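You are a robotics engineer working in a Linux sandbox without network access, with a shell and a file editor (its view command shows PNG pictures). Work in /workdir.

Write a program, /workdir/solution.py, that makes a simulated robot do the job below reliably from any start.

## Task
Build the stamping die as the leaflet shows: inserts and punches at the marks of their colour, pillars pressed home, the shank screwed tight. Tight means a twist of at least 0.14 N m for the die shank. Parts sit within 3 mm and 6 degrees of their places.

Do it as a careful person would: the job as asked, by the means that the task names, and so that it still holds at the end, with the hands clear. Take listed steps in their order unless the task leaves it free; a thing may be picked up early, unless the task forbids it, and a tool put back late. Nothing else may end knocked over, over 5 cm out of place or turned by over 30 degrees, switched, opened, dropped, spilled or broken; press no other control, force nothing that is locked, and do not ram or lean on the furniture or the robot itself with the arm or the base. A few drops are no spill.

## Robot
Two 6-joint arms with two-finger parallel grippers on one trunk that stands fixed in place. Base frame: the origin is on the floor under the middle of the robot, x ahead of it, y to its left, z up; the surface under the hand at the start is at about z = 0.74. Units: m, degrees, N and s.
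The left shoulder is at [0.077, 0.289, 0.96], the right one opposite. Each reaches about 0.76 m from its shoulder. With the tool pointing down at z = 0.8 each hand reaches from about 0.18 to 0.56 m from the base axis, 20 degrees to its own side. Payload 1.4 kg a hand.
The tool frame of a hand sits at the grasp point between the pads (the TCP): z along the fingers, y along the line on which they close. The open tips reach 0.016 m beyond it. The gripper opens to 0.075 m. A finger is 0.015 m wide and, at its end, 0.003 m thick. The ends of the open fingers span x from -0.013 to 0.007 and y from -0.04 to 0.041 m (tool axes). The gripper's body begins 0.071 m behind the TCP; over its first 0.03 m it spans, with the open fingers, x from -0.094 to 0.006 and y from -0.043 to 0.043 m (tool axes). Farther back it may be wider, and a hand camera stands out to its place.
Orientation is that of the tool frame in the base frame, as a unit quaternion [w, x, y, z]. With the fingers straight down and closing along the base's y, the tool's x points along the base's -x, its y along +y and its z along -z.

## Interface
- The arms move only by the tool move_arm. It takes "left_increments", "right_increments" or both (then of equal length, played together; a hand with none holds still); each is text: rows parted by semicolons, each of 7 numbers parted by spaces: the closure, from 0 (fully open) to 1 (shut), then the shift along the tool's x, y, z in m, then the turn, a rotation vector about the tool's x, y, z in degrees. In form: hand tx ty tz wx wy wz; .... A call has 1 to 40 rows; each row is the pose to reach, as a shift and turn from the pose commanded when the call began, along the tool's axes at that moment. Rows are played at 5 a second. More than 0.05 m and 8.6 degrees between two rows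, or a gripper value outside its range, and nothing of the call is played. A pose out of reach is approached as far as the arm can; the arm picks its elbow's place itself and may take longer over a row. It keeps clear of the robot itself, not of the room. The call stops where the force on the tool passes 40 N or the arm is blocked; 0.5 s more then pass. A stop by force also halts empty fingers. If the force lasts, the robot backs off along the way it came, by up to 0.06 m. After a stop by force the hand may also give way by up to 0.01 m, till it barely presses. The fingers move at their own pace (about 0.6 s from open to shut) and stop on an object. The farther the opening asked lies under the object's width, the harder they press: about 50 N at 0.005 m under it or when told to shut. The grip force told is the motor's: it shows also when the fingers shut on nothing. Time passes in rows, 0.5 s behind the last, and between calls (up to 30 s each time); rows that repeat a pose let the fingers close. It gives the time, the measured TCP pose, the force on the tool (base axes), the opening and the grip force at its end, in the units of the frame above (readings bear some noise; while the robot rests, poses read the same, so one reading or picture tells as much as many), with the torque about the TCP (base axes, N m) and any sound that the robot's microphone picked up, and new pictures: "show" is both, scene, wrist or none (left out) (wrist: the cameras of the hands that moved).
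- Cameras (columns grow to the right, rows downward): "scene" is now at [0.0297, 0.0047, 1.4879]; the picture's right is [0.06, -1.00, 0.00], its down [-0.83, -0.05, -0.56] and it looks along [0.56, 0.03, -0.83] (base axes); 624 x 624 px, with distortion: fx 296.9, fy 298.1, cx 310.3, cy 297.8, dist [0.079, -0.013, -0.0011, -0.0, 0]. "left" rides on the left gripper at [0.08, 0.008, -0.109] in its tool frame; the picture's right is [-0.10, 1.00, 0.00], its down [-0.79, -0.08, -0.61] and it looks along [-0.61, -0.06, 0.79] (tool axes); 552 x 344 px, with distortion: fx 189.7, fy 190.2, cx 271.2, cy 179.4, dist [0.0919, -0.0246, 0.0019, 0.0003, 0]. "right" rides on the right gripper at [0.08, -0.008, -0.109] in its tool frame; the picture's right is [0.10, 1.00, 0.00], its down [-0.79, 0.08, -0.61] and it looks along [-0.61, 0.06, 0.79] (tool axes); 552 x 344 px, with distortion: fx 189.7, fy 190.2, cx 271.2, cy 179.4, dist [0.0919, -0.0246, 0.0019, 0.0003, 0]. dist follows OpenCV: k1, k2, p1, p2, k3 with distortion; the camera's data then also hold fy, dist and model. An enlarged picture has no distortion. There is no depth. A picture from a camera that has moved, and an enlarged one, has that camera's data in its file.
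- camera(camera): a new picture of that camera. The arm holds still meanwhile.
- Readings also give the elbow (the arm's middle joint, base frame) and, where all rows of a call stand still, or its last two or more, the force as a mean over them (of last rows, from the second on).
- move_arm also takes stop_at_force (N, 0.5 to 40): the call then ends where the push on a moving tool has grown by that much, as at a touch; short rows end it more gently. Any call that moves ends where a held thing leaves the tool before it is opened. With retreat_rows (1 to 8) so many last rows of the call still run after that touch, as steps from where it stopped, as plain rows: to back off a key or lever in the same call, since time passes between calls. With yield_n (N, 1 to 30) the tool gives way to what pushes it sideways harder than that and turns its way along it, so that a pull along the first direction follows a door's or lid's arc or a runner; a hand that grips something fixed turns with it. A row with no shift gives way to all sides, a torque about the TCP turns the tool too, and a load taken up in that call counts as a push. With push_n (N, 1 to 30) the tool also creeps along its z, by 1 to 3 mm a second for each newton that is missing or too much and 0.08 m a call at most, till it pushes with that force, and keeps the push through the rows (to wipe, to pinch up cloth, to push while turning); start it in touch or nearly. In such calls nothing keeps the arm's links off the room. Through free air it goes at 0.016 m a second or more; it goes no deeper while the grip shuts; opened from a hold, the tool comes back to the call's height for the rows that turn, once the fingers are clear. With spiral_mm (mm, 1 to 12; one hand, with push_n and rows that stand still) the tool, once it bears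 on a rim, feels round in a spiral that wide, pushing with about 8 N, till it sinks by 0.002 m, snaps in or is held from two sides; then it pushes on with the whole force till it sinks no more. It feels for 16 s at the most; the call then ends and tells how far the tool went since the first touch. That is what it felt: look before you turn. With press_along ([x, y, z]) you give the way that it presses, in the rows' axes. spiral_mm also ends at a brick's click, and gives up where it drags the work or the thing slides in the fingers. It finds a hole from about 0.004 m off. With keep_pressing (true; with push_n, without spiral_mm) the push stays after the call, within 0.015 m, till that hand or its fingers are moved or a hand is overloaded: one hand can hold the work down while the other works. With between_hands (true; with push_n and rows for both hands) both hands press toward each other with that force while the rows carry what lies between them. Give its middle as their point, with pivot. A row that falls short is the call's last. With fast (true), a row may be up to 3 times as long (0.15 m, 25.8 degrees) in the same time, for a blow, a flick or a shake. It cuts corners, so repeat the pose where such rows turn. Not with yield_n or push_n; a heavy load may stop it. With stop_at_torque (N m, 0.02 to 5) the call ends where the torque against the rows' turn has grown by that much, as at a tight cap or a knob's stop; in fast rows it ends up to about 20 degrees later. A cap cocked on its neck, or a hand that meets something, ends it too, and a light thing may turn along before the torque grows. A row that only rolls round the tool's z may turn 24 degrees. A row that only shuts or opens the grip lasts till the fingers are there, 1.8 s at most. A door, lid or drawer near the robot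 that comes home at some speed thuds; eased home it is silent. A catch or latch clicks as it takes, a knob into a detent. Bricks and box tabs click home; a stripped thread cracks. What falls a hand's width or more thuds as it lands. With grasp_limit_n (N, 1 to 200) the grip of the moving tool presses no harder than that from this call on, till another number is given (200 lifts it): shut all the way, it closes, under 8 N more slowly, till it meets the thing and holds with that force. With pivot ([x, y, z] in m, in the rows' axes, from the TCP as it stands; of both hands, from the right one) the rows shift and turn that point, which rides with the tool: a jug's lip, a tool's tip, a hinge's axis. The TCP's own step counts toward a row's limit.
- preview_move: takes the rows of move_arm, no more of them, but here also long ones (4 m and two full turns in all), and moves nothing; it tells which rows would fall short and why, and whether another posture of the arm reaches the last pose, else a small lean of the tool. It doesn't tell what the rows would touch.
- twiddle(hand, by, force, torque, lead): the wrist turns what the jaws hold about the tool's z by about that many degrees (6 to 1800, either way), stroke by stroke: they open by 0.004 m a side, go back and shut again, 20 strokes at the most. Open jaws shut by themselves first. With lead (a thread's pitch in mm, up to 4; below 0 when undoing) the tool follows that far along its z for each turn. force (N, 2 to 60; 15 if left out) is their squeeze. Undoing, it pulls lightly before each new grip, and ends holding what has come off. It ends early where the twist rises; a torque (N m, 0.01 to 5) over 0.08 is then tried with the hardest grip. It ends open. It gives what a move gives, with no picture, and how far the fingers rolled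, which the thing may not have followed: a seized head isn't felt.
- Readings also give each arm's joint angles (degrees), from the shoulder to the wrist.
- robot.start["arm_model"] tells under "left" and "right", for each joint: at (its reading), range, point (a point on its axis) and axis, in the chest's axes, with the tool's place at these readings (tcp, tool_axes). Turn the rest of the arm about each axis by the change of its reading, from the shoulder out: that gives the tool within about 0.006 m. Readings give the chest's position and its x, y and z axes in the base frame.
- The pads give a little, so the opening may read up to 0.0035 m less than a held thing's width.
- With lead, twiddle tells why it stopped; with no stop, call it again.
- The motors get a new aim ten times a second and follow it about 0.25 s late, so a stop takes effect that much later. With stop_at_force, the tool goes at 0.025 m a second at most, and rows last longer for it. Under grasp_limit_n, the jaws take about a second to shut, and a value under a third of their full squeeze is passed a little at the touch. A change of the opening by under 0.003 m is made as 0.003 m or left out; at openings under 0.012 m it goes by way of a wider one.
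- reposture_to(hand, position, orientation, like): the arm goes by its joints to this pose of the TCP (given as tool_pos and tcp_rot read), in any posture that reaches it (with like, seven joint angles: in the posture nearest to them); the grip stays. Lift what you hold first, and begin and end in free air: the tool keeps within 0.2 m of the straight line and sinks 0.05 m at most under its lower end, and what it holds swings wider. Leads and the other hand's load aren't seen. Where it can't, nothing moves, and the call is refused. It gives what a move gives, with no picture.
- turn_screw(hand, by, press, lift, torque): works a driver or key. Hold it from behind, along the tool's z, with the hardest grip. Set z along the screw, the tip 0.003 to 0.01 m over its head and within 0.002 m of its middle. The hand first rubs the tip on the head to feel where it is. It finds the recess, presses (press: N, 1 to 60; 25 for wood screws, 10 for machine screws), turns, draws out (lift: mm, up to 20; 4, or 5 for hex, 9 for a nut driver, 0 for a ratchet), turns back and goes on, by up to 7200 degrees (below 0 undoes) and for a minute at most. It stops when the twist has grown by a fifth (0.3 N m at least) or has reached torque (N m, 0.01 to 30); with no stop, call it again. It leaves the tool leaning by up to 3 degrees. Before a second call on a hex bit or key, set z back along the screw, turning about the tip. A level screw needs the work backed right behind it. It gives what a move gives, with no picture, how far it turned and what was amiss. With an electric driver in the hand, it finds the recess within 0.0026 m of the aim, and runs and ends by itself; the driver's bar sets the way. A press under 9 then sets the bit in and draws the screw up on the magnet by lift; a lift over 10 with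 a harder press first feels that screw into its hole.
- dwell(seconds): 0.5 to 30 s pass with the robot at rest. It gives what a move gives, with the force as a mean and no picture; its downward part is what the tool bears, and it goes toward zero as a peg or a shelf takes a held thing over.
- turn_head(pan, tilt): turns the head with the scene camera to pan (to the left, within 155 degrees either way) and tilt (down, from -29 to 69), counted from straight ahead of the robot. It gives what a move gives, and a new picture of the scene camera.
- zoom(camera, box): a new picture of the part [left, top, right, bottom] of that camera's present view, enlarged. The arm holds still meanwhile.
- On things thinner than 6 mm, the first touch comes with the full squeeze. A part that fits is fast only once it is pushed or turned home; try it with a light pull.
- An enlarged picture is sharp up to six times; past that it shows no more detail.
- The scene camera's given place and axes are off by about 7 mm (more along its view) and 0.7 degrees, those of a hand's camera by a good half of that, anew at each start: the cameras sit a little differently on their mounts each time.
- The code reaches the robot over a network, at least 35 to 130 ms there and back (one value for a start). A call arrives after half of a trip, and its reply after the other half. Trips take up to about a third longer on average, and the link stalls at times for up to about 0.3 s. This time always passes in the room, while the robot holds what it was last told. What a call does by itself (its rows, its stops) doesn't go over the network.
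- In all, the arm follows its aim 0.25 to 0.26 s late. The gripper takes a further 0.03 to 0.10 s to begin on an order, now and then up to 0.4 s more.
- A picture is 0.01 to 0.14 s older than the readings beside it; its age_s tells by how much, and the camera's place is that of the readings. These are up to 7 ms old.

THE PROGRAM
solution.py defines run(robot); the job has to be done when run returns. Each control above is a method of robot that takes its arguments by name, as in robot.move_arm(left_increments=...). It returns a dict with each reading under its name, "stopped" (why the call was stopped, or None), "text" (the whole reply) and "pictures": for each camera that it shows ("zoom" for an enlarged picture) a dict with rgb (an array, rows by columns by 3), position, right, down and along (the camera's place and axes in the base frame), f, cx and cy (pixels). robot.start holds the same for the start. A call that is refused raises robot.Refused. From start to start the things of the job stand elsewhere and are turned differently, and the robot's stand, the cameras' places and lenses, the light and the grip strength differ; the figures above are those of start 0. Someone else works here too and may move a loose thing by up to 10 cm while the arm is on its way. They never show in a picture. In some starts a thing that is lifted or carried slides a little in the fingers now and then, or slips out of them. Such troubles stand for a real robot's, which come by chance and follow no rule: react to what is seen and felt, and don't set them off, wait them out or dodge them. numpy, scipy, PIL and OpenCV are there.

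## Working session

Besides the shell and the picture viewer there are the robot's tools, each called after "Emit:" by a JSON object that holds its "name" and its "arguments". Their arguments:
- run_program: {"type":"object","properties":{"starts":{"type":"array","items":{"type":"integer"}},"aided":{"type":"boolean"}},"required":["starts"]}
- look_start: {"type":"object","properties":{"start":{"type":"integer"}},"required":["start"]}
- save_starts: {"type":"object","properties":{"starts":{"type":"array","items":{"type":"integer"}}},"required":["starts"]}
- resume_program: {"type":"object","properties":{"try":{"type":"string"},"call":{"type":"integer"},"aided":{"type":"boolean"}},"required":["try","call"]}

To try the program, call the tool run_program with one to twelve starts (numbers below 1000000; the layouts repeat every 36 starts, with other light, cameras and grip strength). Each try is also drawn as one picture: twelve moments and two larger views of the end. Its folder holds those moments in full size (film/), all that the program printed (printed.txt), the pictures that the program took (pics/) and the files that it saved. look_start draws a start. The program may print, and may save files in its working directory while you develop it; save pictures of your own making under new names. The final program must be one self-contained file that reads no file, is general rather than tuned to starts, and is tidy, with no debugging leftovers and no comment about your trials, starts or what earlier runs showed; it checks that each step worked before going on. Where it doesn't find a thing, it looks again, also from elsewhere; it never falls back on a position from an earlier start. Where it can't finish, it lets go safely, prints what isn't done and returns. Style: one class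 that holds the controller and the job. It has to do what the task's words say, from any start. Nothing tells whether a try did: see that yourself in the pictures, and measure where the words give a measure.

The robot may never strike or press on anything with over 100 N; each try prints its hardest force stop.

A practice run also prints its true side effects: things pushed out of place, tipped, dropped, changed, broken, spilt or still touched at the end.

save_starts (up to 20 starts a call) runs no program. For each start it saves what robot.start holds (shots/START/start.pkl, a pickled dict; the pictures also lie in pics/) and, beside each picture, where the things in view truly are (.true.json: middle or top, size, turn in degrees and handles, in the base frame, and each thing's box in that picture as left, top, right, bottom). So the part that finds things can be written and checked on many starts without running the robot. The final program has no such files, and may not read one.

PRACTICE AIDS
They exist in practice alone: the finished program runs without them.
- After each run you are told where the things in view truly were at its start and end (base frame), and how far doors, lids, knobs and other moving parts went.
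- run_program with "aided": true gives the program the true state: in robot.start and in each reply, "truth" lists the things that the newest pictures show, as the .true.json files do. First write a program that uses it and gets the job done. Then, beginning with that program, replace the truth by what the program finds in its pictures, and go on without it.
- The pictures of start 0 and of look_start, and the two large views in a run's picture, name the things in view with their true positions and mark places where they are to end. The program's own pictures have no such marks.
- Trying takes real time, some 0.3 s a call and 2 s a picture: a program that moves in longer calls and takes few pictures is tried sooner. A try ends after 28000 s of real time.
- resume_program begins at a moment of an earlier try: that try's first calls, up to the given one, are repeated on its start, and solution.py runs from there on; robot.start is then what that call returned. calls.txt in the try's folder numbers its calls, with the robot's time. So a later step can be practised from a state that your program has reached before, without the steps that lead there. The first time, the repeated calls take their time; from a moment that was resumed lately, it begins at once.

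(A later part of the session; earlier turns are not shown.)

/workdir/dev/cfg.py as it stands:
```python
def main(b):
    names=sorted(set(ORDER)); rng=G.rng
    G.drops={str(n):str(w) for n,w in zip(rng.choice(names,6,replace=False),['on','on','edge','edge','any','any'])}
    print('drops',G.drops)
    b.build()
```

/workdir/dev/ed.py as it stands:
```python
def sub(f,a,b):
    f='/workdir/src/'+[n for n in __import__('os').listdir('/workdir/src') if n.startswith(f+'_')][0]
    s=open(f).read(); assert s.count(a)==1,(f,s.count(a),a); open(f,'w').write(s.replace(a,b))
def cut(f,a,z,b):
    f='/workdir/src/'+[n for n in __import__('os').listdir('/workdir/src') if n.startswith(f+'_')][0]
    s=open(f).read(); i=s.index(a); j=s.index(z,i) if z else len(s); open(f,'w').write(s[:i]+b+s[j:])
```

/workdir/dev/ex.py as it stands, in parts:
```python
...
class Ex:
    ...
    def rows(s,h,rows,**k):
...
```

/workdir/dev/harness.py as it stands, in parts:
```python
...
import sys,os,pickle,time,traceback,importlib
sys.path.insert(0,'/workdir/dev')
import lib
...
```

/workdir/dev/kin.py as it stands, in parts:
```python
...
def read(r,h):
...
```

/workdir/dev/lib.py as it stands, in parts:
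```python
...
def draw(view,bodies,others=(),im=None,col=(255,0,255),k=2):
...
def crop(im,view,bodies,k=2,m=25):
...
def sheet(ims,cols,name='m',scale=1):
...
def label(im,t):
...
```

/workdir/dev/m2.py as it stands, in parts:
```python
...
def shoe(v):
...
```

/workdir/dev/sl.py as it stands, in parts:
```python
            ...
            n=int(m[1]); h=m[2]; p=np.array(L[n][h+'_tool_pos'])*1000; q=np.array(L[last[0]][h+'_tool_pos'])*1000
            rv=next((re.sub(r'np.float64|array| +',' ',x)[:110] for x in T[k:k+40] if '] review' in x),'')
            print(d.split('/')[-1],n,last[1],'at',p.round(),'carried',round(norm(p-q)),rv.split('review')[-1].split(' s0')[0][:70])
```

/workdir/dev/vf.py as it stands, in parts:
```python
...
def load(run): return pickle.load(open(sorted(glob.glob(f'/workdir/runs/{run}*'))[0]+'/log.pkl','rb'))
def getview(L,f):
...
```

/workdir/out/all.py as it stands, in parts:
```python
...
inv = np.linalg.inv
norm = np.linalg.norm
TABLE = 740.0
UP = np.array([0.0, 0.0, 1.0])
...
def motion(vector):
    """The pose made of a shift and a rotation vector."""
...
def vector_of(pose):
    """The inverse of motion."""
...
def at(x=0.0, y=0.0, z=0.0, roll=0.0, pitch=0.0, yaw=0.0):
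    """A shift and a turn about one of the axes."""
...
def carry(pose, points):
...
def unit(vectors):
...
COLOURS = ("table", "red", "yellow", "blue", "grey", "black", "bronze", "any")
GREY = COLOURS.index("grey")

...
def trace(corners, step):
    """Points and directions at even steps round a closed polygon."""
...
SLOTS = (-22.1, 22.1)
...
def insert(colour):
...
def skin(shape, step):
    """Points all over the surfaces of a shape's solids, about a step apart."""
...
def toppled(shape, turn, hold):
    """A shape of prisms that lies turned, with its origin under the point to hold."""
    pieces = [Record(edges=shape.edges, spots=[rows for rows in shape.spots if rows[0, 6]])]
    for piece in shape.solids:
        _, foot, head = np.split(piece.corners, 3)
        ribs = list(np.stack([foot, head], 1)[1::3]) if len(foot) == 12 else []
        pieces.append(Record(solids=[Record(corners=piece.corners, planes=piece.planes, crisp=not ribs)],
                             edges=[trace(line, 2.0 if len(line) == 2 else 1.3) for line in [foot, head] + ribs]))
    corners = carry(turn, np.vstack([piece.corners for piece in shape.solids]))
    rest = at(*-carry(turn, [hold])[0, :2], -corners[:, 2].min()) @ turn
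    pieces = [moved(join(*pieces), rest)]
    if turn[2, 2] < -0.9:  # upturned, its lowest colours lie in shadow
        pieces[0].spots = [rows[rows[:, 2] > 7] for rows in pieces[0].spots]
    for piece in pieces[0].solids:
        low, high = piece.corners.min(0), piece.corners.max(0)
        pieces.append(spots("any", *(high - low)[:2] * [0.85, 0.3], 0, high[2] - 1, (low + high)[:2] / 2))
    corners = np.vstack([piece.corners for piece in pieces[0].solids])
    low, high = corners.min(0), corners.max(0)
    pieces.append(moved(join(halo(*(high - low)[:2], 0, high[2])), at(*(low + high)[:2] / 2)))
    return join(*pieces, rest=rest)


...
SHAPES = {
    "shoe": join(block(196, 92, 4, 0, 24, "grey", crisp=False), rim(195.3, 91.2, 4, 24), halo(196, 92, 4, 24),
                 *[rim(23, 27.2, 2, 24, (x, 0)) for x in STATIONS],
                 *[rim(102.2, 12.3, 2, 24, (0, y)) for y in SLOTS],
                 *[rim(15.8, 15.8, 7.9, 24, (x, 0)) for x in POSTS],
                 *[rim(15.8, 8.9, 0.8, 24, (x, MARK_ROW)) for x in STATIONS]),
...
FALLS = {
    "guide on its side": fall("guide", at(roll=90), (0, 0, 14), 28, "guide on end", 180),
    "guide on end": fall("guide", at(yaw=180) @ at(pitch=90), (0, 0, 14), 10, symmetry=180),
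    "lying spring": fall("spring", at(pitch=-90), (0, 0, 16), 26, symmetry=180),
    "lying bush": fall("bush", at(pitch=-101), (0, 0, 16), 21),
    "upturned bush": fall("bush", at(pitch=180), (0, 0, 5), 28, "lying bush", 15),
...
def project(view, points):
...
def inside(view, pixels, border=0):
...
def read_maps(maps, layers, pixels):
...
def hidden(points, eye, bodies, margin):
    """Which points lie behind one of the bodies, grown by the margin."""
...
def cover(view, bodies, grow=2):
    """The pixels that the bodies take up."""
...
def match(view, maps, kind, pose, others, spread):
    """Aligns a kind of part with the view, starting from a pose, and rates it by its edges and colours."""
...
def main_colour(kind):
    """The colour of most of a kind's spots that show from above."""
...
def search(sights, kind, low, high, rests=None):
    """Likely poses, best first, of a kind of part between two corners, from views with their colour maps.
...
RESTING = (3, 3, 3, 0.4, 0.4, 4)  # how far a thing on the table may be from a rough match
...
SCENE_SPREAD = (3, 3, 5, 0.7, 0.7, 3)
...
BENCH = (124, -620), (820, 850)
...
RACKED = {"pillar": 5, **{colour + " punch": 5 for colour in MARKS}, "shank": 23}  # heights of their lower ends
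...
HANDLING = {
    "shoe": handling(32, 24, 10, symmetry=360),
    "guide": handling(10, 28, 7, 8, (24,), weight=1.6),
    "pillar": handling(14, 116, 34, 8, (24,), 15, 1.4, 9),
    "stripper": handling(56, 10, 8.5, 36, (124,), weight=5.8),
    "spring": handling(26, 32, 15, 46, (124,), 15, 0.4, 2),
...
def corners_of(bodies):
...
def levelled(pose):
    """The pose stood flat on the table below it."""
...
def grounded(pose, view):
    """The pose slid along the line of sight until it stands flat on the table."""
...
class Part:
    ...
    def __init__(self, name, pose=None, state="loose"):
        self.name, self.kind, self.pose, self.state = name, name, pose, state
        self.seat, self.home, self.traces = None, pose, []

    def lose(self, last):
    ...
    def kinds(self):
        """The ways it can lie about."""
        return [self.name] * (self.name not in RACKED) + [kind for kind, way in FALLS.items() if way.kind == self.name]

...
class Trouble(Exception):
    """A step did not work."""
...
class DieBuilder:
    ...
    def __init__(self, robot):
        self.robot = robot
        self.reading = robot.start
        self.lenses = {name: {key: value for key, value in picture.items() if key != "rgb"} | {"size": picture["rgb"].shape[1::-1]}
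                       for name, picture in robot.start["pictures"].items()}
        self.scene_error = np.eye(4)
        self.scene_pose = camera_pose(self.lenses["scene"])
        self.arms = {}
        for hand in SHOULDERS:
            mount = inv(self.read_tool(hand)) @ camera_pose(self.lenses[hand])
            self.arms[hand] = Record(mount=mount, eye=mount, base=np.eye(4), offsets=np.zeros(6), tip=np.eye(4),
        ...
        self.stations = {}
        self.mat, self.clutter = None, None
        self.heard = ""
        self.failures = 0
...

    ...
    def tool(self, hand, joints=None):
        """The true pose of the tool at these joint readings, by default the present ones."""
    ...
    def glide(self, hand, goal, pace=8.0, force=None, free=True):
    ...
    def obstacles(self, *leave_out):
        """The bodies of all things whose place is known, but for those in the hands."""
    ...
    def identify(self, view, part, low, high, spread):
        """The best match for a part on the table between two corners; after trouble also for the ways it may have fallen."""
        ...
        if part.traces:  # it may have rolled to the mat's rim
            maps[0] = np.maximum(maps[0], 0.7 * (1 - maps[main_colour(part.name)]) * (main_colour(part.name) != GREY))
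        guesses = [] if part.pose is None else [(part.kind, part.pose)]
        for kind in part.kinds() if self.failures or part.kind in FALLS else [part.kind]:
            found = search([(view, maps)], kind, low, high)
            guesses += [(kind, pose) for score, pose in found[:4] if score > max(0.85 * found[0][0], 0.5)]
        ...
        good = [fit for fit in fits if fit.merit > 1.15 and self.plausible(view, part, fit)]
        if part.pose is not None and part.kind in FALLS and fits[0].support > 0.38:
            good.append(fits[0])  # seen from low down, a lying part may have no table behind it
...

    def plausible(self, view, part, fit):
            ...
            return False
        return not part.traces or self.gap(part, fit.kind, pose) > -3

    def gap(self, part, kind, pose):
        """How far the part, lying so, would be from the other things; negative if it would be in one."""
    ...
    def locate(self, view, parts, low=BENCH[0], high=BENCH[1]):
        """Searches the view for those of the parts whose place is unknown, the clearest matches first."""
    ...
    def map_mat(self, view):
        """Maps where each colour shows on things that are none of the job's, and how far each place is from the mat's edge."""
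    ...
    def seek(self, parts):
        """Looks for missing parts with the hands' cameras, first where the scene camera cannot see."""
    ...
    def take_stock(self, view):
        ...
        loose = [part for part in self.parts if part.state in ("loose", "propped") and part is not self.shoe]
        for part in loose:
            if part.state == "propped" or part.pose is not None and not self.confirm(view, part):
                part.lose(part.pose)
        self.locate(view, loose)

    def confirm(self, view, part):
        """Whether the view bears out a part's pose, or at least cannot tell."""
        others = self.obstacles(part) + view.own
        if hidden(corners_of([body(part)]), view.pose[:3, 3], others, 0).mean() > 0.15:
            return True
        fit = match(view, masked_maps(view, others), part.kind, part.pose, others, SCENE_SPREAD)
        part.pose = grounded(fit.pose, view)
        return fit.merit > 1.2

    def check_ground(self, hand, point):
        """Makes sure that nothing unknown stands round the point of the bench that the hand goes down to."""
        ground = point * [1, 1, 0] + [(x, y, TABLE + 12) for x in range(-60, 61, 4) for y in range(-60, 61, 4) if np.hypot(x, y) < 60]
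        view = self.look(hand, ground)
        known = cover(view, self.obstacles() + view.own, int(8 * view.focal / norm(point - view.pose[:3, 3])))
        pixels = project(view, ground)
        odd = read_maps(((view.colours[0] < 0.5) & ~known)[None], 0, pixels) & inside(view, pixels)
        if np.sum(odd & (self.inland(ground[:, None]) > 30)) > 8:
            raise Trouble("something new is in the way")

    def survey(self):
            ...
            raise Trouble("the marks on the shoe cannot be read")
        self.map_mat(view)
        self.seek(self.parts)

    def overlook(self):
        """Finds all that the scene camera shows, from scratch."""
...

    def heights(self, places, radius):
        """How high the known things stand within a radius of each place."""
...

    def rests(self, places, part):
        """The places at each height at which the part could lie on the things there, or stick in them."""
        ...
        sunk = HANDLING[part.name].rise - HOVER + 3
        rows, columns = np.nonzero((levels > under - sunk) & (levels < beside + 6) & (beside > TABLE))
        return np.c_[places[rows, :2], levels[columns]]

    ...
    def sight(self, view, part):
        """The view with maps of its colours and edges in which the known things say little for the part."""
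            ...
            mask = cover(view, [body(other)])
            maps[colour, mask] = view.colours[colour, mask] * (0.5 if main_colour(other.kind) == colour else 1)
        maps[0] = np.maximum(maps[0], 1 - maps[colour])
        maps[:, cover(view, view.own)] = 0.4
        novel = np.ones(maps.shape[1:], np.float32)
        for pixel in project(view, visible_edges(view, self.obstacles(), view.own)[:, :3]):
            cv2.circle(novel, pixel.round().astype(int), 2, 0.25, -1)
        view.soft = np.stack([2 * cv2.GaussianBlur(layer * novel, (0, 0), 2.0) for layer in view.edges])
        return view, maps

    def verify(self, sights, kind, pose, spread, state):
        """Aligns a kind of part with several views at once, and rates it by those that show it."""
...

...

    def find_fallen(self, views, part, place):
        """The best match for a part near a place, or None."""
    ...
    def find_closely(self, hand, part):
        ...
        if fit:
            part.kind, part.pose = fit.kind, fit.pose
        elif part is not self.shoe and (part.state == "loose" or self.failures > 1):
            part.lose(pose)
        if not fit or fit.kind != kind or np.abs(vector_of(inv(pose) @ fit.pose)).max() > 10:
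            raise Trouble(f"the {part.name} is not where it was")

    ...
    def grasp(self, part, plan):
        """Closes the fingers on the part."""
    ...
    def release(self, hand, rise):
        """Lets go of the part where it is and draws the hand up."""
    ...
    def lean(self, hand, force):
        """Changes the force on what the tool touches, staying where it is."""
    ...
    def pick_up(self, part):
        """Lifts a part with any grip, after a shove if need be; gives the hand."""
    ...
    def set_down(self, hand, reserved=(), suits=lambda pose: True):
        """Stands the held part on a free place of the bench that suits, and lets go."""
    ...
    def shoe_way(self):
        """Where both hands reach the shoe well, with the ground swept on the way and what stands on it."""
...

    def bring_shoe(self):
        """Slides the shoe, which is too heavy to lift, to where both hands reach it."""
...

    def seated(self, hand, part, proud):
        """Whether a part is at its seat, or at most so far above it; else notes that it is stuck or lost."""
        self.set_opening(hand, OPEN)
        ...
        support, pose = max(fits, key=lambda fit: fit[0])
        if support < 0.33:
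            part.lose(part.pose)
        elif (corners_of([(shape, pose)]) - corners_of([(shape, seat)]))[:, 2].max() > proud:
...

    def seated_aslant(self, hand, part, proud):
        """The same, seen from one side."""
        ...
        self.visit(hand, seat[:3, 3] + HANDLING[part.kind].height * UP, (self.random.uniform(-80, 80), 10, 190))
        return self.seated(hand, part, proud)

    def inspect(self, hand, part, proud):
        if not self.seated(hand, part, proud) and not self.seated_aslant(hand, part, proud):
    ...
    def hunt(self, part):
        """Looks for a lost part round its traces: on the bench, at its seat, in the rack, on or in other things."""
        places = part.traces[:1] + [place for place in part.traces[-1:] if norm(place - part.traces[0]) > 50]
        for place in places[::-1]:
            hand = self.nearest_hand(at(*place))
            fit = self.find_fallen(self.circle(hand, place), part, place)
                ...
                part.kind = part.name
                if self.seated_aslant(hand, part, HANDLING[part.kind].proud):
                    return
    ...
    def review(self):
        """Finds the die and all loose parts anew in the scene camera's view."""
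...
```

```bash
cd /workdir; grep -l "die is not seen" runs/0[345]*/trace.txt; grep -H "!! see_die" runs/0[345]*/trace.txt | cut -c1-90 | head -20; echo; grep -H "!! find_closely the shoe" runs/0[345]*/trace.txt | cut -c1-90; echo; for f in runs/04[1-7]*/trace.txt; do grep -m1 -H -E "!! (find_closely|grasp the fingers missed|check_ground)" $f | cut -c6-110; done
```

```text
044_start2/trace.txt:[348 t704 f376] !! find_closely the spring is not where it was
044_start37/trace.txt:[258 t503 f295] !! grasp the fingers missed the guide
044_start4/trace.txt:[586 t1137 f412] !! find_closely the shank is not where it was
044_start9/trace.txt:[44 t136 f189] !! find_closely the bush is not where it was
045_start40/trace.txt:[487 t866 f349] !! find_closely the spring is not where it was
045_start43/trace.txt:[343 t658 f308] !! grasp the fingers missed the pillar
047_start43/trace.txt:[127 t303 f233] !! grasp the fingers missed the red insert
047_start50/trace.txt:[44 t130 f191] !! find_closely the bush is not where it was
047_start51/trace.txt:[96 t246 f225] !! find_closely the yellow insert is not where it was
047_start53/trace.txt:[60 t161 f198] !! find_closely the yellow insert is not where it was
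```

```bash
cd /workdir; python3 dev/vf.py 050_start80 523r 523 525 532 534 526
```

```text
(no output)
```

View /workdir/out/m.png

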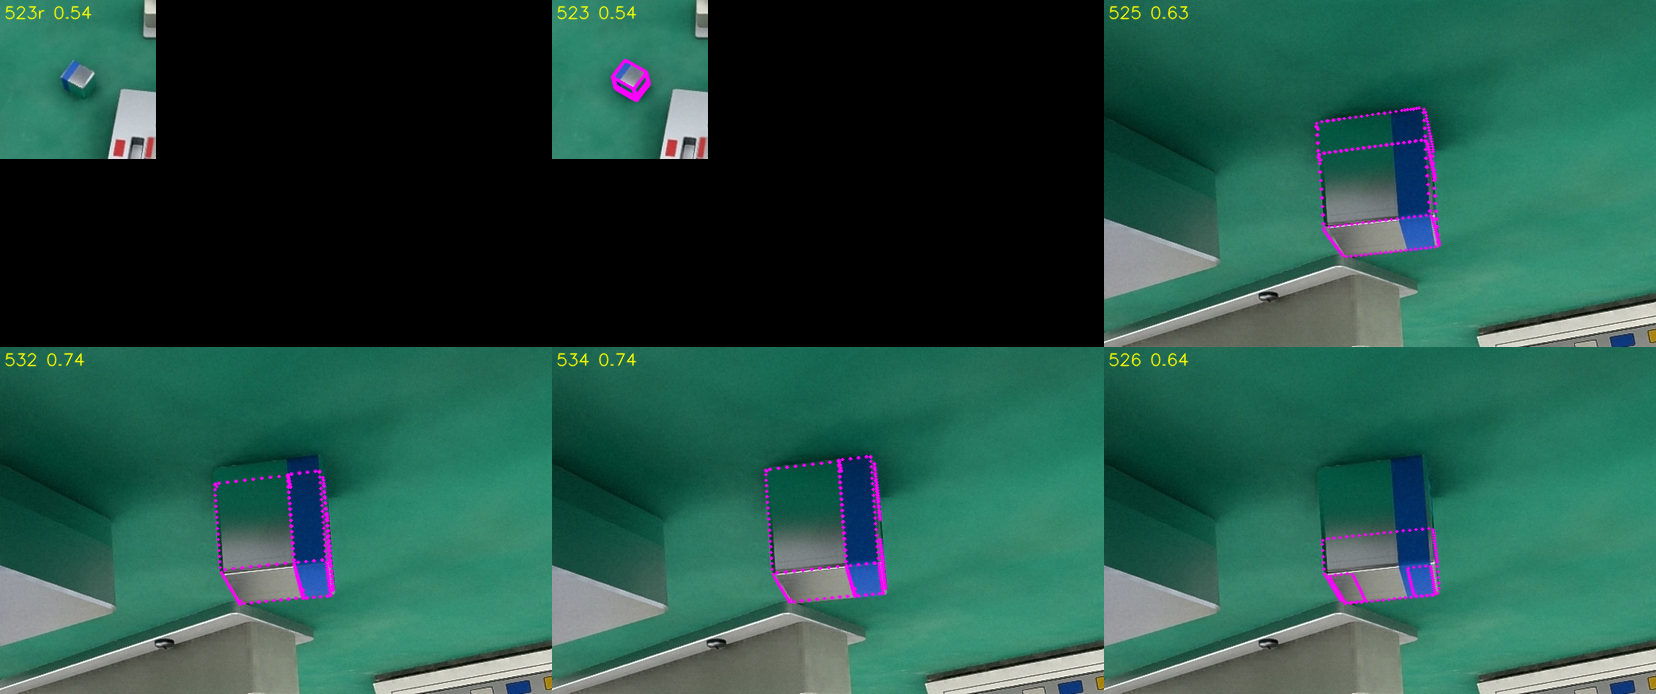

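```bash
cd /workdir; grep -h " seated " runs/050_start82/trace.txt | sed -n 1,4p | cut -c1-170; python3 - <<'E'
import glob,re,collections,numpy as np
D=collections.defaultdict(list)
for f in glob.glob('/workdir/runs/04[4-9]*/trace.txt')+glob.glob('/workdir/runs/05*/trace.txt'):
    for l in open(f):
        m=re.search(r'\] seated ([a-z ]+) True .*?s(0\.\d+|1\.00)',l)
        if m: D[m[1]].append(float(m[2]))
for k,v in D.items(): print(k,len(v),np.percentile(v,[0,3,10,50]).round(2))
E
dev/tg 050_start83 440 510 170 | grep -v PROP; dev/tg 050_start81 55 75 170
```

```text
[176 t395 f360] seated red insert True [-0.2  0.3  0.1 -0.  -0.1  0. ] s0.80
[233 t566 f591] seated yellow insert True [-0.1  0.2 -5.4 -0.  -0.   0. ] s0.43 [-2.2  2.9 -5.9 -3.  -7.4  0. ] s0.55 [ 0.   4.6 -8.  -3.2 -0.2 -0.4] s0.47
[275 t647 f644] seated blue insert True [ 0.  -0.1  0.5  0.1 -0.1 -0. ] s0.75
[298 t678 f654] seated grey insert True [ 0.  -0.4  1.3  0.1  0.  -0. ] s0.61
red insert 37 [0.38 0.64 0.71 0.78]
yellow insert 34 [0.43 0.64 0.66 0.72]
blue insert 34 [0.59 0.64 0.66 0.74]
grey insert 31 [0.61 0.62 0.64 0.68]
guide 59 [0.42 0.46 0.49 0.72]
pillar 56 [0.57 0.66 0.72 0.81]
stripper 27 [0.59 0.6  0.63 0.72]
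spring 53 [0.7  0.74 0.76 0.83]
bush 52 [0.61 0.65 0.68 0.76]
holder 25 [0.53 0.53 0.56 0.63]
red punch 24 [0.7  0.7  0.72 0.82]
yellow punch 23 [0.66 0.69 0.75 0.83]
blue punch 21 [0.76 0.77 0.78 0.83]
grey punch 20 [0.72 0.75 0.78 0.83]
top plate 20 [0.73 0.73 0.77 0.81]
shank 67 [0.66 0.68 0.71 0.77]
[440 t977 f743] find_closely pillar [338.4 125.2 780.5] [0.41]
[447 t988 f743] !! grasp the fingers do not get down to the pillar
[447 t988 f743] TROUBLE the fingers do not get down to the pillar.
[453 t998 f758] review ['pillar'] [] [-0.3 1.1 -2.4 -0.1 -0. 0. ] s0.70 15
[461 t1022 f812] hunt pillar propped [356. 58. 755.] 54 true []
[464 t1044 f813] find_closely pillar [348.5 58. 751.8] [0.5]
[472 t1054 f813] grasp pillar w 9.6
[475 t1058 f818] see_grip [ 0. -0.3 0.2 -0.3 0.3 -0.1] s0.36 [-1.8 -1. -0.8 -0. -8.6 -0. ] s0.33 [-1.6 -2.2 -0.6 -0.2 -8. -0.2] s0.36 [-0.2 -0.1 0. 0.5 0.1 0.1] s0.27 [ 1
[475 t1058 f818] landing pillar [284. -20. 740.] [-66. 33. 94. 50. -8. 86.]
[481 t1073 f818] put_away left
[484 t1080 f822] !! find_closely the pillar is not where it was
[484 t1080 f822] TROUBLE the pillar is not where it was.
[491 t1094 f829] review [] [('lying pillar', ([242., -40.]))] [-0.2 -0.9 -2.4 -0.1 0.1 1.3] s0.72 7
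[495 t1108 f834] find_closely lying pillar [236.2 -46.7 736.9] [0.43, 0.46, 0.45, 0.17, 0.41]
[499 t1113 f834] grasp lying pillar w 11.9
[500 t1114 f834] landing lying pillar [264. 40. 740.] [ 60. 42. 98. 34. -11. -58.]
[500 t1114 f834] !! travel there is no free way to a pose
[500 t1114 f834] TROUBLE there is no free way to a pose.
[501 t1117 f834] landing lying pillar [264. 40. 740.] [ 60. 42. 98. 34. -11. -58.]
[506 t1125 f834] put_away right
[58 t164 f186] find_closely yellow insert [321.3 32.7 739.2] [0.86, 0.86, 0.87, 0.86]
[63 t170 f186] !! grasp the fingers missed the yellow insert
[63 t170 f186] TROUBLE the fingers missed the yellow insert.
[71 t184 f215] review [] [] [ 0.3 0.2 -0.6 -0.2 -0.2 -0. ] s0.88 29
[71 t184 f215] shoe_way [469. 92.] [320. 20.] 2.8 ['yellow insert']
[75 t200 f232] find_closely yellow insert [291.2 118.3 741.7] [0.83, 0.83, 0.83, 0.83, 0.83, 0.42, 0.4, 0.42, 0.36, 0.48, 0.42, 0.39, 0.53, 0.38, 0.23, 0.24, 0.27]
```

```bash
cd /workdir; cat dev/vf.py | head -40; cat > dev/df.py <<'E'
"""df.py RUN:callA:callB : difference of two panoramas"""
from vf import *
ims=[]
for a in sys.argv[1:]:
    run,c,d=a.split(':'); L=load(run); S=[v for v in L['views'] if v['camera']=='scene']
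    A,B=[cv2.GaussianBlur(cv2.imdecode([v for v in S if v['call']<=int(k)][-1]['jpg'],1).astype(np.float32),(0,0),1.0) for k in (c,d)]
    print(a,[v['call'] for v in S][:8],A.shape,B.shape,np.median(B/np.maximum(A,1),(0,1)))
    D=np.abs(A-B).max(2); print(np.percentile(D,[50,90,99]))
    o=B*0.6; o[D>10]=(0,255,255); o[D>22]=(0,0,255)
    ims.append(np.hstack([B[60:,560:1400],o[60:,560:1400]]))
cv2.imwrite('/workdir/out/m.png',np.vstack(ims))
E
python3 dev/df.py 050_start78:280:295 050_start81:200:212 050_start82:190:201
```

```text
"""vf.py RUN [fit numbers]: list or draw logged fits"""
from harness import *
def load(run): return pickle.load(open(sorted(glob.glob(f'/workdir/runs/{run}*'))[0]+'/log.pkl','rb'))
def getview(L,f):
    d=L['views'][f['view']]; return make_view(cv2.imdecode(d['jpg'],1)[:,:,::-1].copy(),f['pose'],d['focal'],d['centre'],camera=d['camera'],own=[],no=0)
def name(sh):
    for k,s in SHAPES.items():
        if len(s.solids)==len(sh.solids) and len(s.edges)==len(sh.edges) and all(a.corners.shape==b.corners.shape and np.allclose(a.corners,b.corners) for a,b in zip(s.solids,sh.solids)) and len(s.spots)==len(sh.spots) and all(np.array_equal(a,b) for a,b in zip(s.spots,sh.spots)): return k
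    return '?'
if __name__=='__main__':
    L=load(sys.argv[1]); a=sys.argv[2:]
    if a and a[0]=='l':
        for i,f in list(enumerate(L['fits']))[int(a[1]):int(a[2])]:
            v=L['views'][f['view']]; print(i,'call',v['call'],v['camera'],f['by'],name(f['bodies'][0][0]),len(f['bodies']),round(f['support'],2),vector_of(inv(f['pivot'])@f['move']@f['pivot']))
    else:
        ims=[]; k=2 if len(a)<=4 else 1
        for t in a:
            f=L['fits'][int(t.rstrip('r'))]; v=getview(L,f); B=[(s,f['move']@p) for s,p in f['bodies']]
            im=cv2.resize(v.rgb,None,fx=k,fy=k,interpolation=cv2.INTER_CUBIC) if t.endswith('r') else draw(v,B,f['others'],k=k)
            if v.camera=='scene': im=crop(im,v,B,k,60)
            ims.append(label(im,f"{t} {f['support']:.2f}"))
        sheet(ims,2 if k==2 else 3,scale=.75 if k==2 else 1)
050_start78:280:295 [8, 41, 77, 111, 295, 311, 327, 343] (569, 1765, 3) (569, 1765, 3) [1. 1. 1.]
[ 2.04  5.32 77.72]
050_start81:200:212 [7, 40, 71, 105, 146, 172, 212, 226] (553, 1717, 3) (553, 1717, 3) [1. 1. 1.]
[1.71 3.4  9.36]
050_start82:190:201 [7, 40, 74, 97, 201, 220, 255, 591] (572, 1749, 3) (572, 1749, 3) [1. 1. 1.]
[ 2.41  5.11 11.06][ WARN:0@1.030] global loadsave.cpp:1063 imwrite_ Unsupported depth image for selected encoder is fallbacked to CV_8U.
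```

View /workdir/out/m.png

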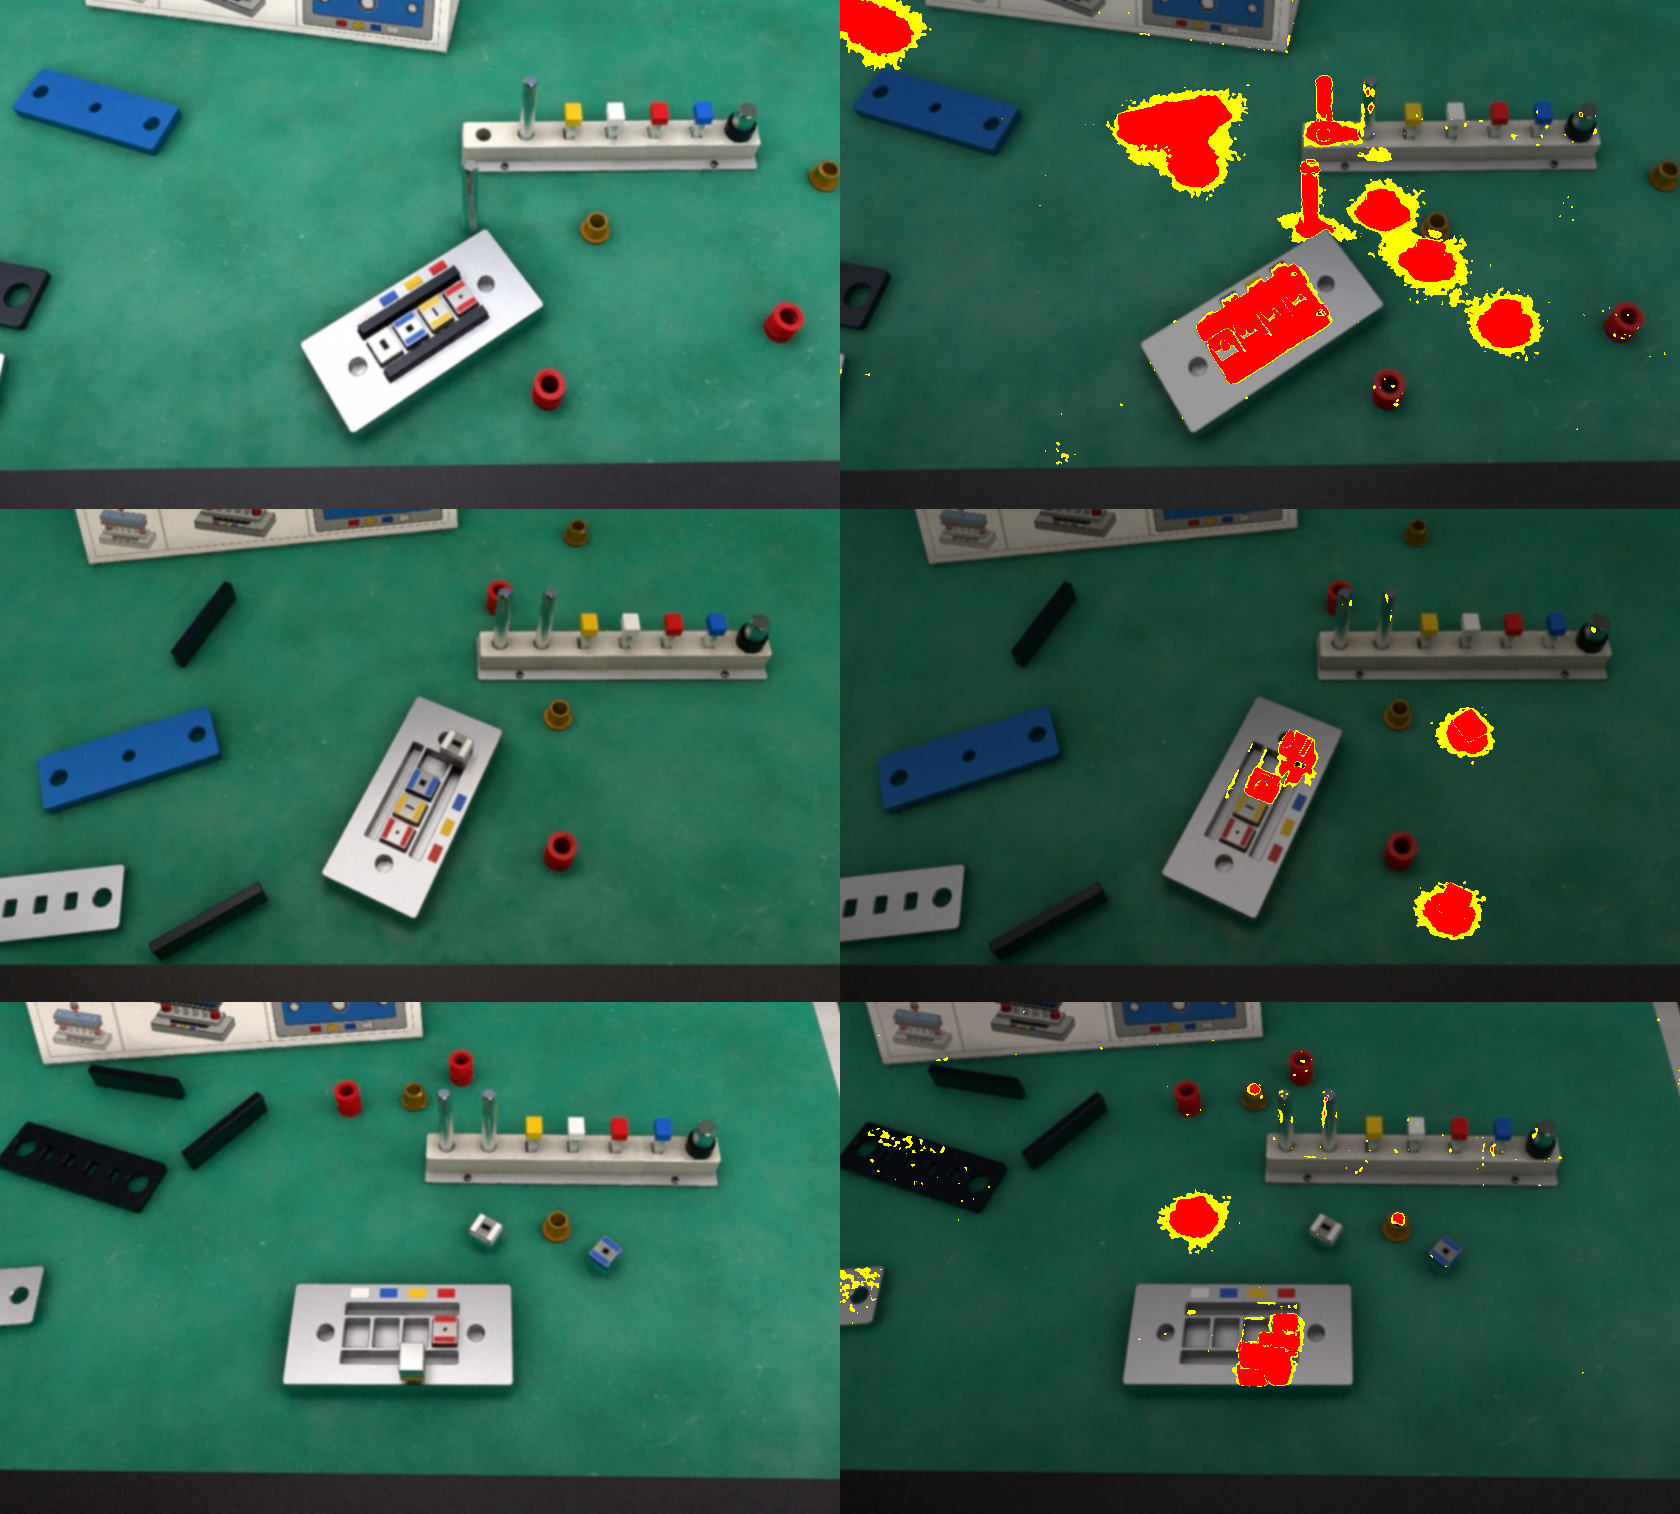

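```bash
cd /workdir; cat > dev/e14.py <<'E'
import sys; sys.path.insert(0,'/workdir/dev')
from ed import *
sub('b','''        pieces[0].spots = [rows[rows[:, 2] > 7] for rows in pieces[0].spots]
''','''        pieces[0].spots = [rows[(rows[:, 2] > 7) | (rows[:, 5] < -0.5)] for rows in pieces[0].spots]
''')
sub('b','''GREY = COLOURS.index("grey")''','''GREY, ANY = COLOURS.index("grey"), COLOURS.index("any")''')
sub('d','''        self.seat, self.home, self.traces = None, pose, []
''','''        self.seat, self.home, self.traces, self.just_seen = None, pose, [], False
''')
sub('d','''        return [self.name] * (self.name not in RACKED) + [kind for kind, way in FALLS.items() if way.kind == self.name]''',
'''        stands = self.name == "pillar" or self.name not in RACKED
        return [self.name] * stands + [kind for kind, way in FALLS.items() if way.kind == self.name]''')
sub('d','''        self.mat, self.clutter = None, None
''','''        self.mat, self.clutter, self.before, self.scene = None, None, None, None
''')
# identify
sub('e','''            maps[0] = np.maximum(maps[0], 0.7 * (1 - maps[main_colour(part.name)]) * (main_colour(part.name) != GREY))
''','''            maps[0] = np.maximum(maps[0], 0.7 * (1 - maps[main_colour(part.name)]) * (main_colour(part.name) != GREY))
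        if view is self.scene:
            maps[ANY] = np.maximum(maps[ANY], view.news) * (view.news >= 0)
''')
sub('e','''        if part.pose is not None and part.kind in FALLS and fits[0].support > 0.38:''','''        if part.pose is not None and part.kind in (*FALLS, *RACKED) and fits[0].support > 0.38:''')
sub('e','''        return not part.traces or self.gap(part, fit.kind, pose) > -3
''','''        return not part.traces or self.gap(part, fit.kind, pose) > -3 and self.novelty(fit.kind, pose) > -0.6
''')
sub('e','''        for part in loose:
            if part.state == "propped" or part.pose is not None and not self.confirm(view, part):
                part.lose(part.pose)
        self.locate(view, loose)
''','''        for part in loose:
            if part.pose is not None and not part.just_seen and (part.state == "propped" or not self.confirm(view, part)):
                part.lose(part.pose)
            part.just_seen = False
        self.compare(view)
        self.locate(view, loose)

    def compare(self, view):
        """Maps where the scene is as it was while no part was lost (-1), and where it has changed for no known reason (1)."""
        view.things = [(part.kind, part.pose) for part in self.parts if part.pose is not None]
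        if not any(part.traces for part in self.parts):
            self.before = view

        def only(first, second):
            return [(SHAPES[kind], pose) for kind, pose in first.things if not any(
                kind == other and np.abs((pose - place) * [40, 40, 40, 1]).max() < 4 for other, place in second.things)]

        difference = np.abs(view.smooth - cv2.resize(self.before.smooth, view.rgb.shape[1::-1])).max(2)
        changed = cv2.medianBlur(np.uint8(difference > 0.17 * np.median(view.smooth[..., 1])), 5)
        changed = cv2.morphologyEx(changed, cv2.MORPH_CLOSE, np.ones((7, 7), np.uint8))
        explained = cover(view, only(self.before, view), 13) | cover(view, only(view, self.before) + view.own, 4)
        view.news = np.where(explained, 0, 2 * np.float32(changed) - 1)
        self.scene = view
''')
sub('e','''        self.map_mat(view)
        self.seek(self.parts)
''','''        self.map_mat(view)
        self.seek(self.parts)
        self.compare(view)
''')
sub('e','''    def heights(self, places, radius):''','''    def novelty(self, kind, pose):
        """How far the changes in the scene speak for (1) or against (-1) a part that lies so."""
        view, cloud = self.scene, carry(pose, skin(SHAPES[kind], 7))
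        pixels = project(view, cloud)
        shown = inside(view, pixels) & ~hidden(cloud, view.pose[:3, 3], self.obstacles(), -1)
        return read_maps(view.news[None], 0, pixels)[shown].sum() / max(shown.sum(), 0.4 * len(cloud))

    def leads(self, part):
        """The places at which to look for a lost part: the largest changes in the scene, and its traces."""
        view, places = self.scene, []
        _, _, sizes, middles = cv2.connectedComponentsWithStats(np.uint8(view.news > 0))
        rays = np.c_[(middles - view.centre) / view.focal, np.ones(len(middles))] @ view.pose[:3, :3].T
        blobs = (view.pose[:3, 3] + rays * (TABLE + 25 - view.pose[2, 3]) / rays[:, 2:])[:, :2]
        areas = sizes[:, cv2.CC_STAT_AREA] * (norm(blobs - part.traces[0], axis=1) < 700)
        largest = [blobs[index] for index in 1 + np.argsort(-areas[1:])[:2] if areas[index] > 150]
        for place in largest[:1] + part.traces[:1] + largest[1:] + part.traces[-1:]:
            if all(norm(place - other) > 50 for other in places):
                places.append(place)
        return places

    def heights(self, places, radius):''')
sub('e','''(levels < beside + 6) & (beside > TABLE))''','''(levels < beside + 6))''')
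sub('e','''(0.5 if main_colour(other.kind) == colour else 1)''','''(0.5 if colour in (main_colour(other.kind), ANY) else 1)''')
sub('e','''        novel = np.ones(maps.shape[1:], np.float32)
''','''        novel = np.ones(maps.shape[1:], np.float32)
        if view is self.scene:
            novel = 0.7 + 0.3 * view.news - 0.4 * (view.news < 0)
            maps[0], maps[1:] = 1, novel
''')
cut('e','    def verify(','    def find_fallen(','''    def verify(self, sights, part, kind, pose, spread):
        """Aligns a part, lying so, with several views at once, and rates it by those that show it."""
        known, points = self.obstacles(), skin(SHAPES[kind], 7)
        for share in (1, 0.4):
            fits = [match(view, maps, kind, pose, known + view.own, np.multiply(spread, share)) for view, maps in sights]
            weights = [fit.information * fit.support + 1e-3 * np.eye(6) for fit in fits]
            pose = pose @ motion(np.linalg.solve(sum(weights), sum(
                weight @ vector_of(inv(pose) @ fit.pose) for weight, fit in zip(weights, fits))))
        cloud = carry(pose, points)
        shown = [np.mean(inside(view, project(view, cloud)) & ~hidden(cloud, view.pose[:3, 3], known + view.own, -1))
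                 for view, _ in sights]
        merit = np.average([fit.merit for fit in fits] + [0.9], weights=[*np.maximum(np.subtract(shown, 0.2), 0), 0.35])
        merit += 0.3 * self.novelty(kind, pose) - 0.2 * (1 - pose[2, 2])
        if kind in part.kinds() and abs(pose[2, 3] - TABLE) < 8 and pose[2, 2] > 0.99 and self.gap(part, kind, levelled(pose)) > -2:
            return Record(kind=kind, pose=levelled(pose), state="loose", merit=merit + 0.08, fits=fits, shown=shown)
        return Record(kind=kind, pose=pose, state="propped", merit=merit, fits=fits, shown=shown)

    def fallen_fits(self, views, part, place):
        """Matches for a part near a place: flat on the table, or on other things, leaning or sticking in them."""
        sights = [self.sight(view, part) for view in views]
        for view in views:
            fit = self.identify(view, part, place - 130, place + 130, RESTING)
            if fit:
                yield self.verify(sights, part, fit.kind, grounded(fit.pose, view), RESTING)
        wider = sights + [self.sight(self.scene, part)]
        for kind in dict.fromkeys([part.name] + part.kinds()) if views else []:
            for _, pose in search(wider, kind, place - 90, place + 90, lambda places: self.rests(places, part))[:4]:
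                yield self.verify(sights, part, kind, pose, (3, 3, 3, 6, 6, 6))

''')
sub('f','''            part.kind, part.pose = fit.kind, fit.pose
        elif''','''            part.kind, part.pose = fit.kind, fit.pose
        elif''')
sub('f','''            raise Trouble(f"the {part.name} is not where it was")''','''            part.just_seen = bool(fit)
            raise Trouble(f"the {part.name} is not where it was")''')
cut('f','    def bring_shoe(',None,'''    def slide_shoe(self, way):
        for part in way.blocking:
            self.set_down(self.pick_up(part), [way.swept])
        plan, shift = self.plan(self.shoe, target=way.target), (way.target - self.shoe.pose)[:3, 3]
        if plan is None:
            raise Trouble("the shoe is out of reach")
        hand, plan.opening = plan.hand, 2 * SLOTS[1] - 3.5
        self.grasp(self.shoe, plan)
        start, drag = self.tool(hand), 5 * unit(shift) + 6 * UP
        self.lean(hand, drag)
        self.glide(hand, at(*shift) @ start, 7, free=False)
        self.release(hand, 40)

    def bring_shoe(self):
        """Slides the shoe, which is too heavy to lift, until it stands where both hands reach it."""
        for near_enough in (8, 20, 20, 30):
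            way = self.shoe_way()
            if norm((way.target - self.shoe.pose)[:3, 3]) < near_enough:
                break
            self.slide_shoe(way)
            self.review()
''')
sub('g','''    def seated(self, hand, part, proud):
        """Whether a part is at its seat, or at most so far above it; else notes that it is stuck or lost."""''','''    def seated(self, hand, part, proud, least=0.33):
        """Whether a part is seen at its seat, or at most so far above it; else notes that it is stuck or lost."""''')
sub('g','''        if support < 0.33:
            part.lose(part.pose)''','''        if support < least:
            part.lose(part.pose)''')
sub('g','''    def seated_aslant(self, hand, part, proud):''','''    def seated_aslant(self, hand, part, proud, least=0.33):''')
sub('g','''        return self.seated(hand, part, proud)

''','''        return self.seated(hand, part, proud, least)

''')
sub('g','''        """Looks for a lost part round its traces: on the bench, at its seat, in the rack, on or in other things."""
        places = part.traces[:1] + [place for place in part.traces[-1:] if norm(place - part.traces[0]) > 50]
        for place in places[::-1]:
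''','''        """Looks for a lost part: on the bench, at its seat, in the rack, on or in other things."""
        for place in self.leads(part):
''')
sub('g','''                if self.seated_aslant(hand, part, HANDLING[part.kind].proud):''','''                if self.seated_aslant(hand, part, HANDLING[part.kind].proud, 0.55):''')
E
python3 dev/e14.py; python3 dev/lib.py; cat > dev/hp.py <<'E'
"""offline hunts: hp.py RUN:statecall ... (state written before a hunt)"""
import sys; sys.path.insert(0,'/workdir/dev')
import vf,off,lib,time,re
from lib import *
import harness; lib.align=harness._align; harness.tr=lambda *a:None
NF=2
def scene(L,c):
    k=max(k for k,v in enumerate(L['views']) if v['camera']=='scene' and v['call']<=c)
    g=[g for g in L['fits'] if g['view']==k and g['by'] in('match','review')][-1]; w=vf.getview(L,g); w.own=g['others'][-3:]; return w
def patch(b):
    for p in b.parts:
        if not hasattr(p,'traces'): p.traces=[] if p.last is None or p.pose is not None else [p.last[:2,3]]
        p.just_seen=False
    if not isinstance(b.clutter,list): b.clutter=[b.clutter*(k in(4,5,7)) for k in range(8)]
def case(run,c):
    b=off.load(run,c); L=vf.load(run); V=[]; T=open(f'/workdir/runs/{run}/trace.txt').readlines()
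    line=next(l for l in T if '] hunt' in l and int(l[1:].split()[0])>=c); end=int(line[1:].split()[0])
    for k,v in enumerate(L['views']):
        if c<v['call']<=end and v['camera']!='scene':
            if not any(g['view']==k and g['by']=='match' for g in L['fits']): continue
            g=[g for g in L['fits'] if g['view']==k and g['by']=='match'][-1]; w=vf.getview(L,g); w.own=g['others'][-3:]
            if not V or v['call']==V[0].call: w.call=v['call']; V.append(w)
    patch(b)
    if getattr(b,'before',None) is None:
        c0=int(next(l for l in T if 'STEP bring_shoe' in l)[1:].split()[0]); b0=off.load(run,c0)
        b.before=scene(L,c0); b.before.things=[(p.kind,p.pose) for p in b0.parts if p.pose is not None]
    b.compare(scene(L,c))
    p=next(p for p in b.parts if p.pose is None and p.traces)
    return b,p,V,line
if __name__=='__main__':
  ims=[]
  for a in sys.argv[1:]:
    run,c=a.split(':'); b,p,V,line=case(run,int(c)); t=time.time(); b.failures=1
    f=b.identify(b.scene,p,*BENCH,SCENE_SPREAD); leads=b.leads(p)
    F=sorted(b.fallen_fits(V,p,leads[0]),key=lambda f:-f.merit)
    print(a,len(V),round(time.time()-t),'s',re.sub(r'array| +',' ',line.split('true')[-1])[:90].strip(),'leads',np.round(leads).tolist(),'SCENE',f and (f.kind,grounded(f.pose,b.scene)[:2,3].round(),round(float(f.merit),2)))
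    for f in F[:NF]: print('   ',f.state,f.kind,corners_of([(SHAPES[f.kind],f.pose)]).mean(0).round(),'tilt',round(np.degrees(np.arccos(f.pose[2,2]))),round(f.merit,2),[round(float(x.support),2) for x in f.fits],np.round(f.shown,1),'nov',round(b.novelty(f.kind,f.pose),2),flush=True)
    for v in V[:1]:
        if F: ims.append(label(cv2.resize(crop(draw(v,[(SHAPES[F[0].kind],F[0].pose)],b.obstacles()+v.own),v,[(SHAPES[F[0].kind],F[0].pose)],2,90),(400,330)),a[4:]))
    o=b.scene.rgb//2; o[b.scene.news>0]=(255,0,0); o[b.scene.news==0]+=60; cv2.imwrite(f'/workdir/out/n{sys.argv.index(a)}.png',o[:,:,::-1])
  sheet(ims,5)
E
time python3 dev/hp.py 050_start78:295 050_start78:383 050_start81:212 050_start82:201 049_start77:376 049_start72:211 049_start73:468; grep -E "DROP pillar|review \['pillar" runs/050_start83/trace.txt | head -3 | cut -c1-100
```

```text
050_start78:295 3 16 s [] leads [[419.0, 4.0]] SCENE ('pillar', array([422.,   4.]), 1.51)
    propped lying pillar [462.  -4. 801.] tilt 53 0.85 [0.41, 0.53, 0.43] [1. 1. 1.] nov 0.1
    propped lying pillar [458. -16. 814.] tilt 51 0.8 [0.38, 0.48, 0.47] [1. 1. 1.] nov -0.13
050_start78:383 3 13 s [] leads [[420.0, 4.0], [491.0, -190.0]] SCENE ('pillar', array([423.,   4.]), 1.48)
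    loose pillar [408.   4. 817.] tilt 0 1.12 [0.0, 0.57, 0.67] [0.  0.7 1. ] nov 0.54
    loose pillar [408.   3. 817.] tilt 0 1.08 [0.0, 0.55, 0.69] [0.  0.7 1. ] nov 0.74
[366 t731 f462] DROP pillar any [319.  77. 790.] die [-66.   0.  50.]
[375 t747 f477] review ['pillar'] [] [ 2.1  3.  -2.2 -0.3 -0.  -0.1] s0.67 15
[391 t801 f544] review ['pillar'] [] [ 0.3  1.2 -2.8 -0.2 -0.1 -0. ] s0.67 15Traceback (most recent call last):
  File "/workdir/dev/hp.py", line 39, in <module>
    if F: ims.append(label(cv2.resize(crop(draw(v,[(SHAPES[F[0].kind],F[0].pose)],b.obstacles()+v.own),v,[(SHAPES[F[0].kind],F[0].pose)],2,90),(400,330)),a[4:]))
                           ~~~~~~~~~~^^^^^^^^^^^^^^^^^^^^^^^^^^^^^^^^^^^^^^^^^^^^^^^^^^^^^^^^^^^^^^^^^^^^^^^^^^^^^^^^^^^^^^^^^^^^^^^^^^^^^^^^^^^^^^^^^^^^
cv2.error: OpenCV(4.12.0) /io/opencv/modules/imgproc/src/resize.cpp:4208: error: (-215:Assertion failed) !ssize.empty() in function 'resize'


real	0m30.429s
user	0m36.143s
sys	0m1.620s
```

```bash
cd /workdir; python3 - <<'E'
s=open('dev/hp.py').read()
s=s.replace("    for v in V[:1]:\n","    for v in [V[int(np.argmax(F[0].shown))]] if F else []:\n")
open('dev/hp.py','w').write(s)
E
time python3 dev/hp.py 050_start81:212 050_start82:201 049_start77:376 049_start72:211 049_start73:468 050_start83:375 050_start83:453 048_start53:628 048_start44:613 048_start40:525 048_start40:305 048_start47:239
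```

```text
050_start81:212 3 27 s [( ([370., -18., 776.]), 0, 220)] leads [[369.0, -18.0]] SCENE None
    propped upturned grey insert [372. -17. 776.] tilt 15 1.5 [0.6, 0.71, 0.62] [1. 1. 1.] nov 0.85
    propped upturned grey insert [371. -18. 784.] tilt 18 1.48 [0.68, 0.66, 0.67] [1. 1. 1.] nov 0.66
050_start82:201 3 8 s [( ([270., 57., 776.]), 180, 210)] leads [[263.0, 52.0]] SCENE None
    propped upturned yellow insert [260.  53. 771.] tilt 8 1.64 [0.7, 0.53, 0.66] [0.9 0.9 0.9] nov 1.0
    propped upturned yellow insert [259.  52. 776.] tilt 6 1.57 [0.58, 0.75, 0.64] [1. 1. 1.] nov 0.66
049_start77:376 1 16 s [( ([309., 126., 776.]), 180, 385)] leads [[307.0, 129.0], [306.0, 75.0], [142.0, 578.0]] SCENE None
    propped upturned grey insert [303. 130. 770.] tilt 7 1.54 [0.87] [0.8] nov 0.84
    propped grey insert on its side [298. 130. 778.] tilt 14 1.51 [0.74] [1.] nov 0.93
049_start72:211 1 18 s [( ([326., -45., 776.]), 0, 219)] leads [[327.0, -45.0], [338.0, -551.0]] SCENE None
    propped upturned grey insert [331. -46. 774.] tilt 22 1.52 [0.76] [1.] nov 0.79
    propped grey insert on its side [337. -52. 763.] tilt 23 1.47 [0.62] [0.7] nov 0.72
049_start73:468 3 5 s [( ([ 314., -430., 748.]), 90, 476), ( ([562., -47., 756.]), 0, 476)] leads [[311.0, -418.0], [368.0, 75.0], [241.0, -6.0]] SCENE ('lying spring', array([ 319., -428.]), 1.54)
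    propped lying spring [ 316. -430.  755.] tilt 32 1.17 [0.0, 0.0, 0.0] [0. 0. 0.] nov 1.0
    propped lying spring [ 310. -422.  768.] tilt 41 1.15 [0.0, 0.0, 0.0] [0. 0. 0.] nov 1.0Traceback (most recent call last):
  File "/workdir/dev/hp.py", line 39, in <module>
    if F: ims.append(label(cv2.resize(crop(draw(v,[(SHAPES[F[0].kind],F[0].pose)],b.obstacles()+v.own),v,[(SHAPES[F[0].kind],F[0].pose)],2,90),(400,330)),a[4:]))
                           ~~~~~~~~~~^^^^^^^^^^^^^^^^^^^^^^^^^^^^^^^^^^^^^^^^^^^^^^^^^^^^^^^^^^^^^^^^^^^^^^^^^^^^^^^^^^^^^^^^^^^^^^^^^^^^^^^^^^^^^^^^^^^^
cv2.error: OpenCV(4.12.0) /io/opencv/modules/imgproc/src/resize.cpp:4208: error: (-215:Assertion failed) !ssize.empty() in function 'resize'


real	1m16.879s
user	1m29.820s
sys	0m2.889s
```

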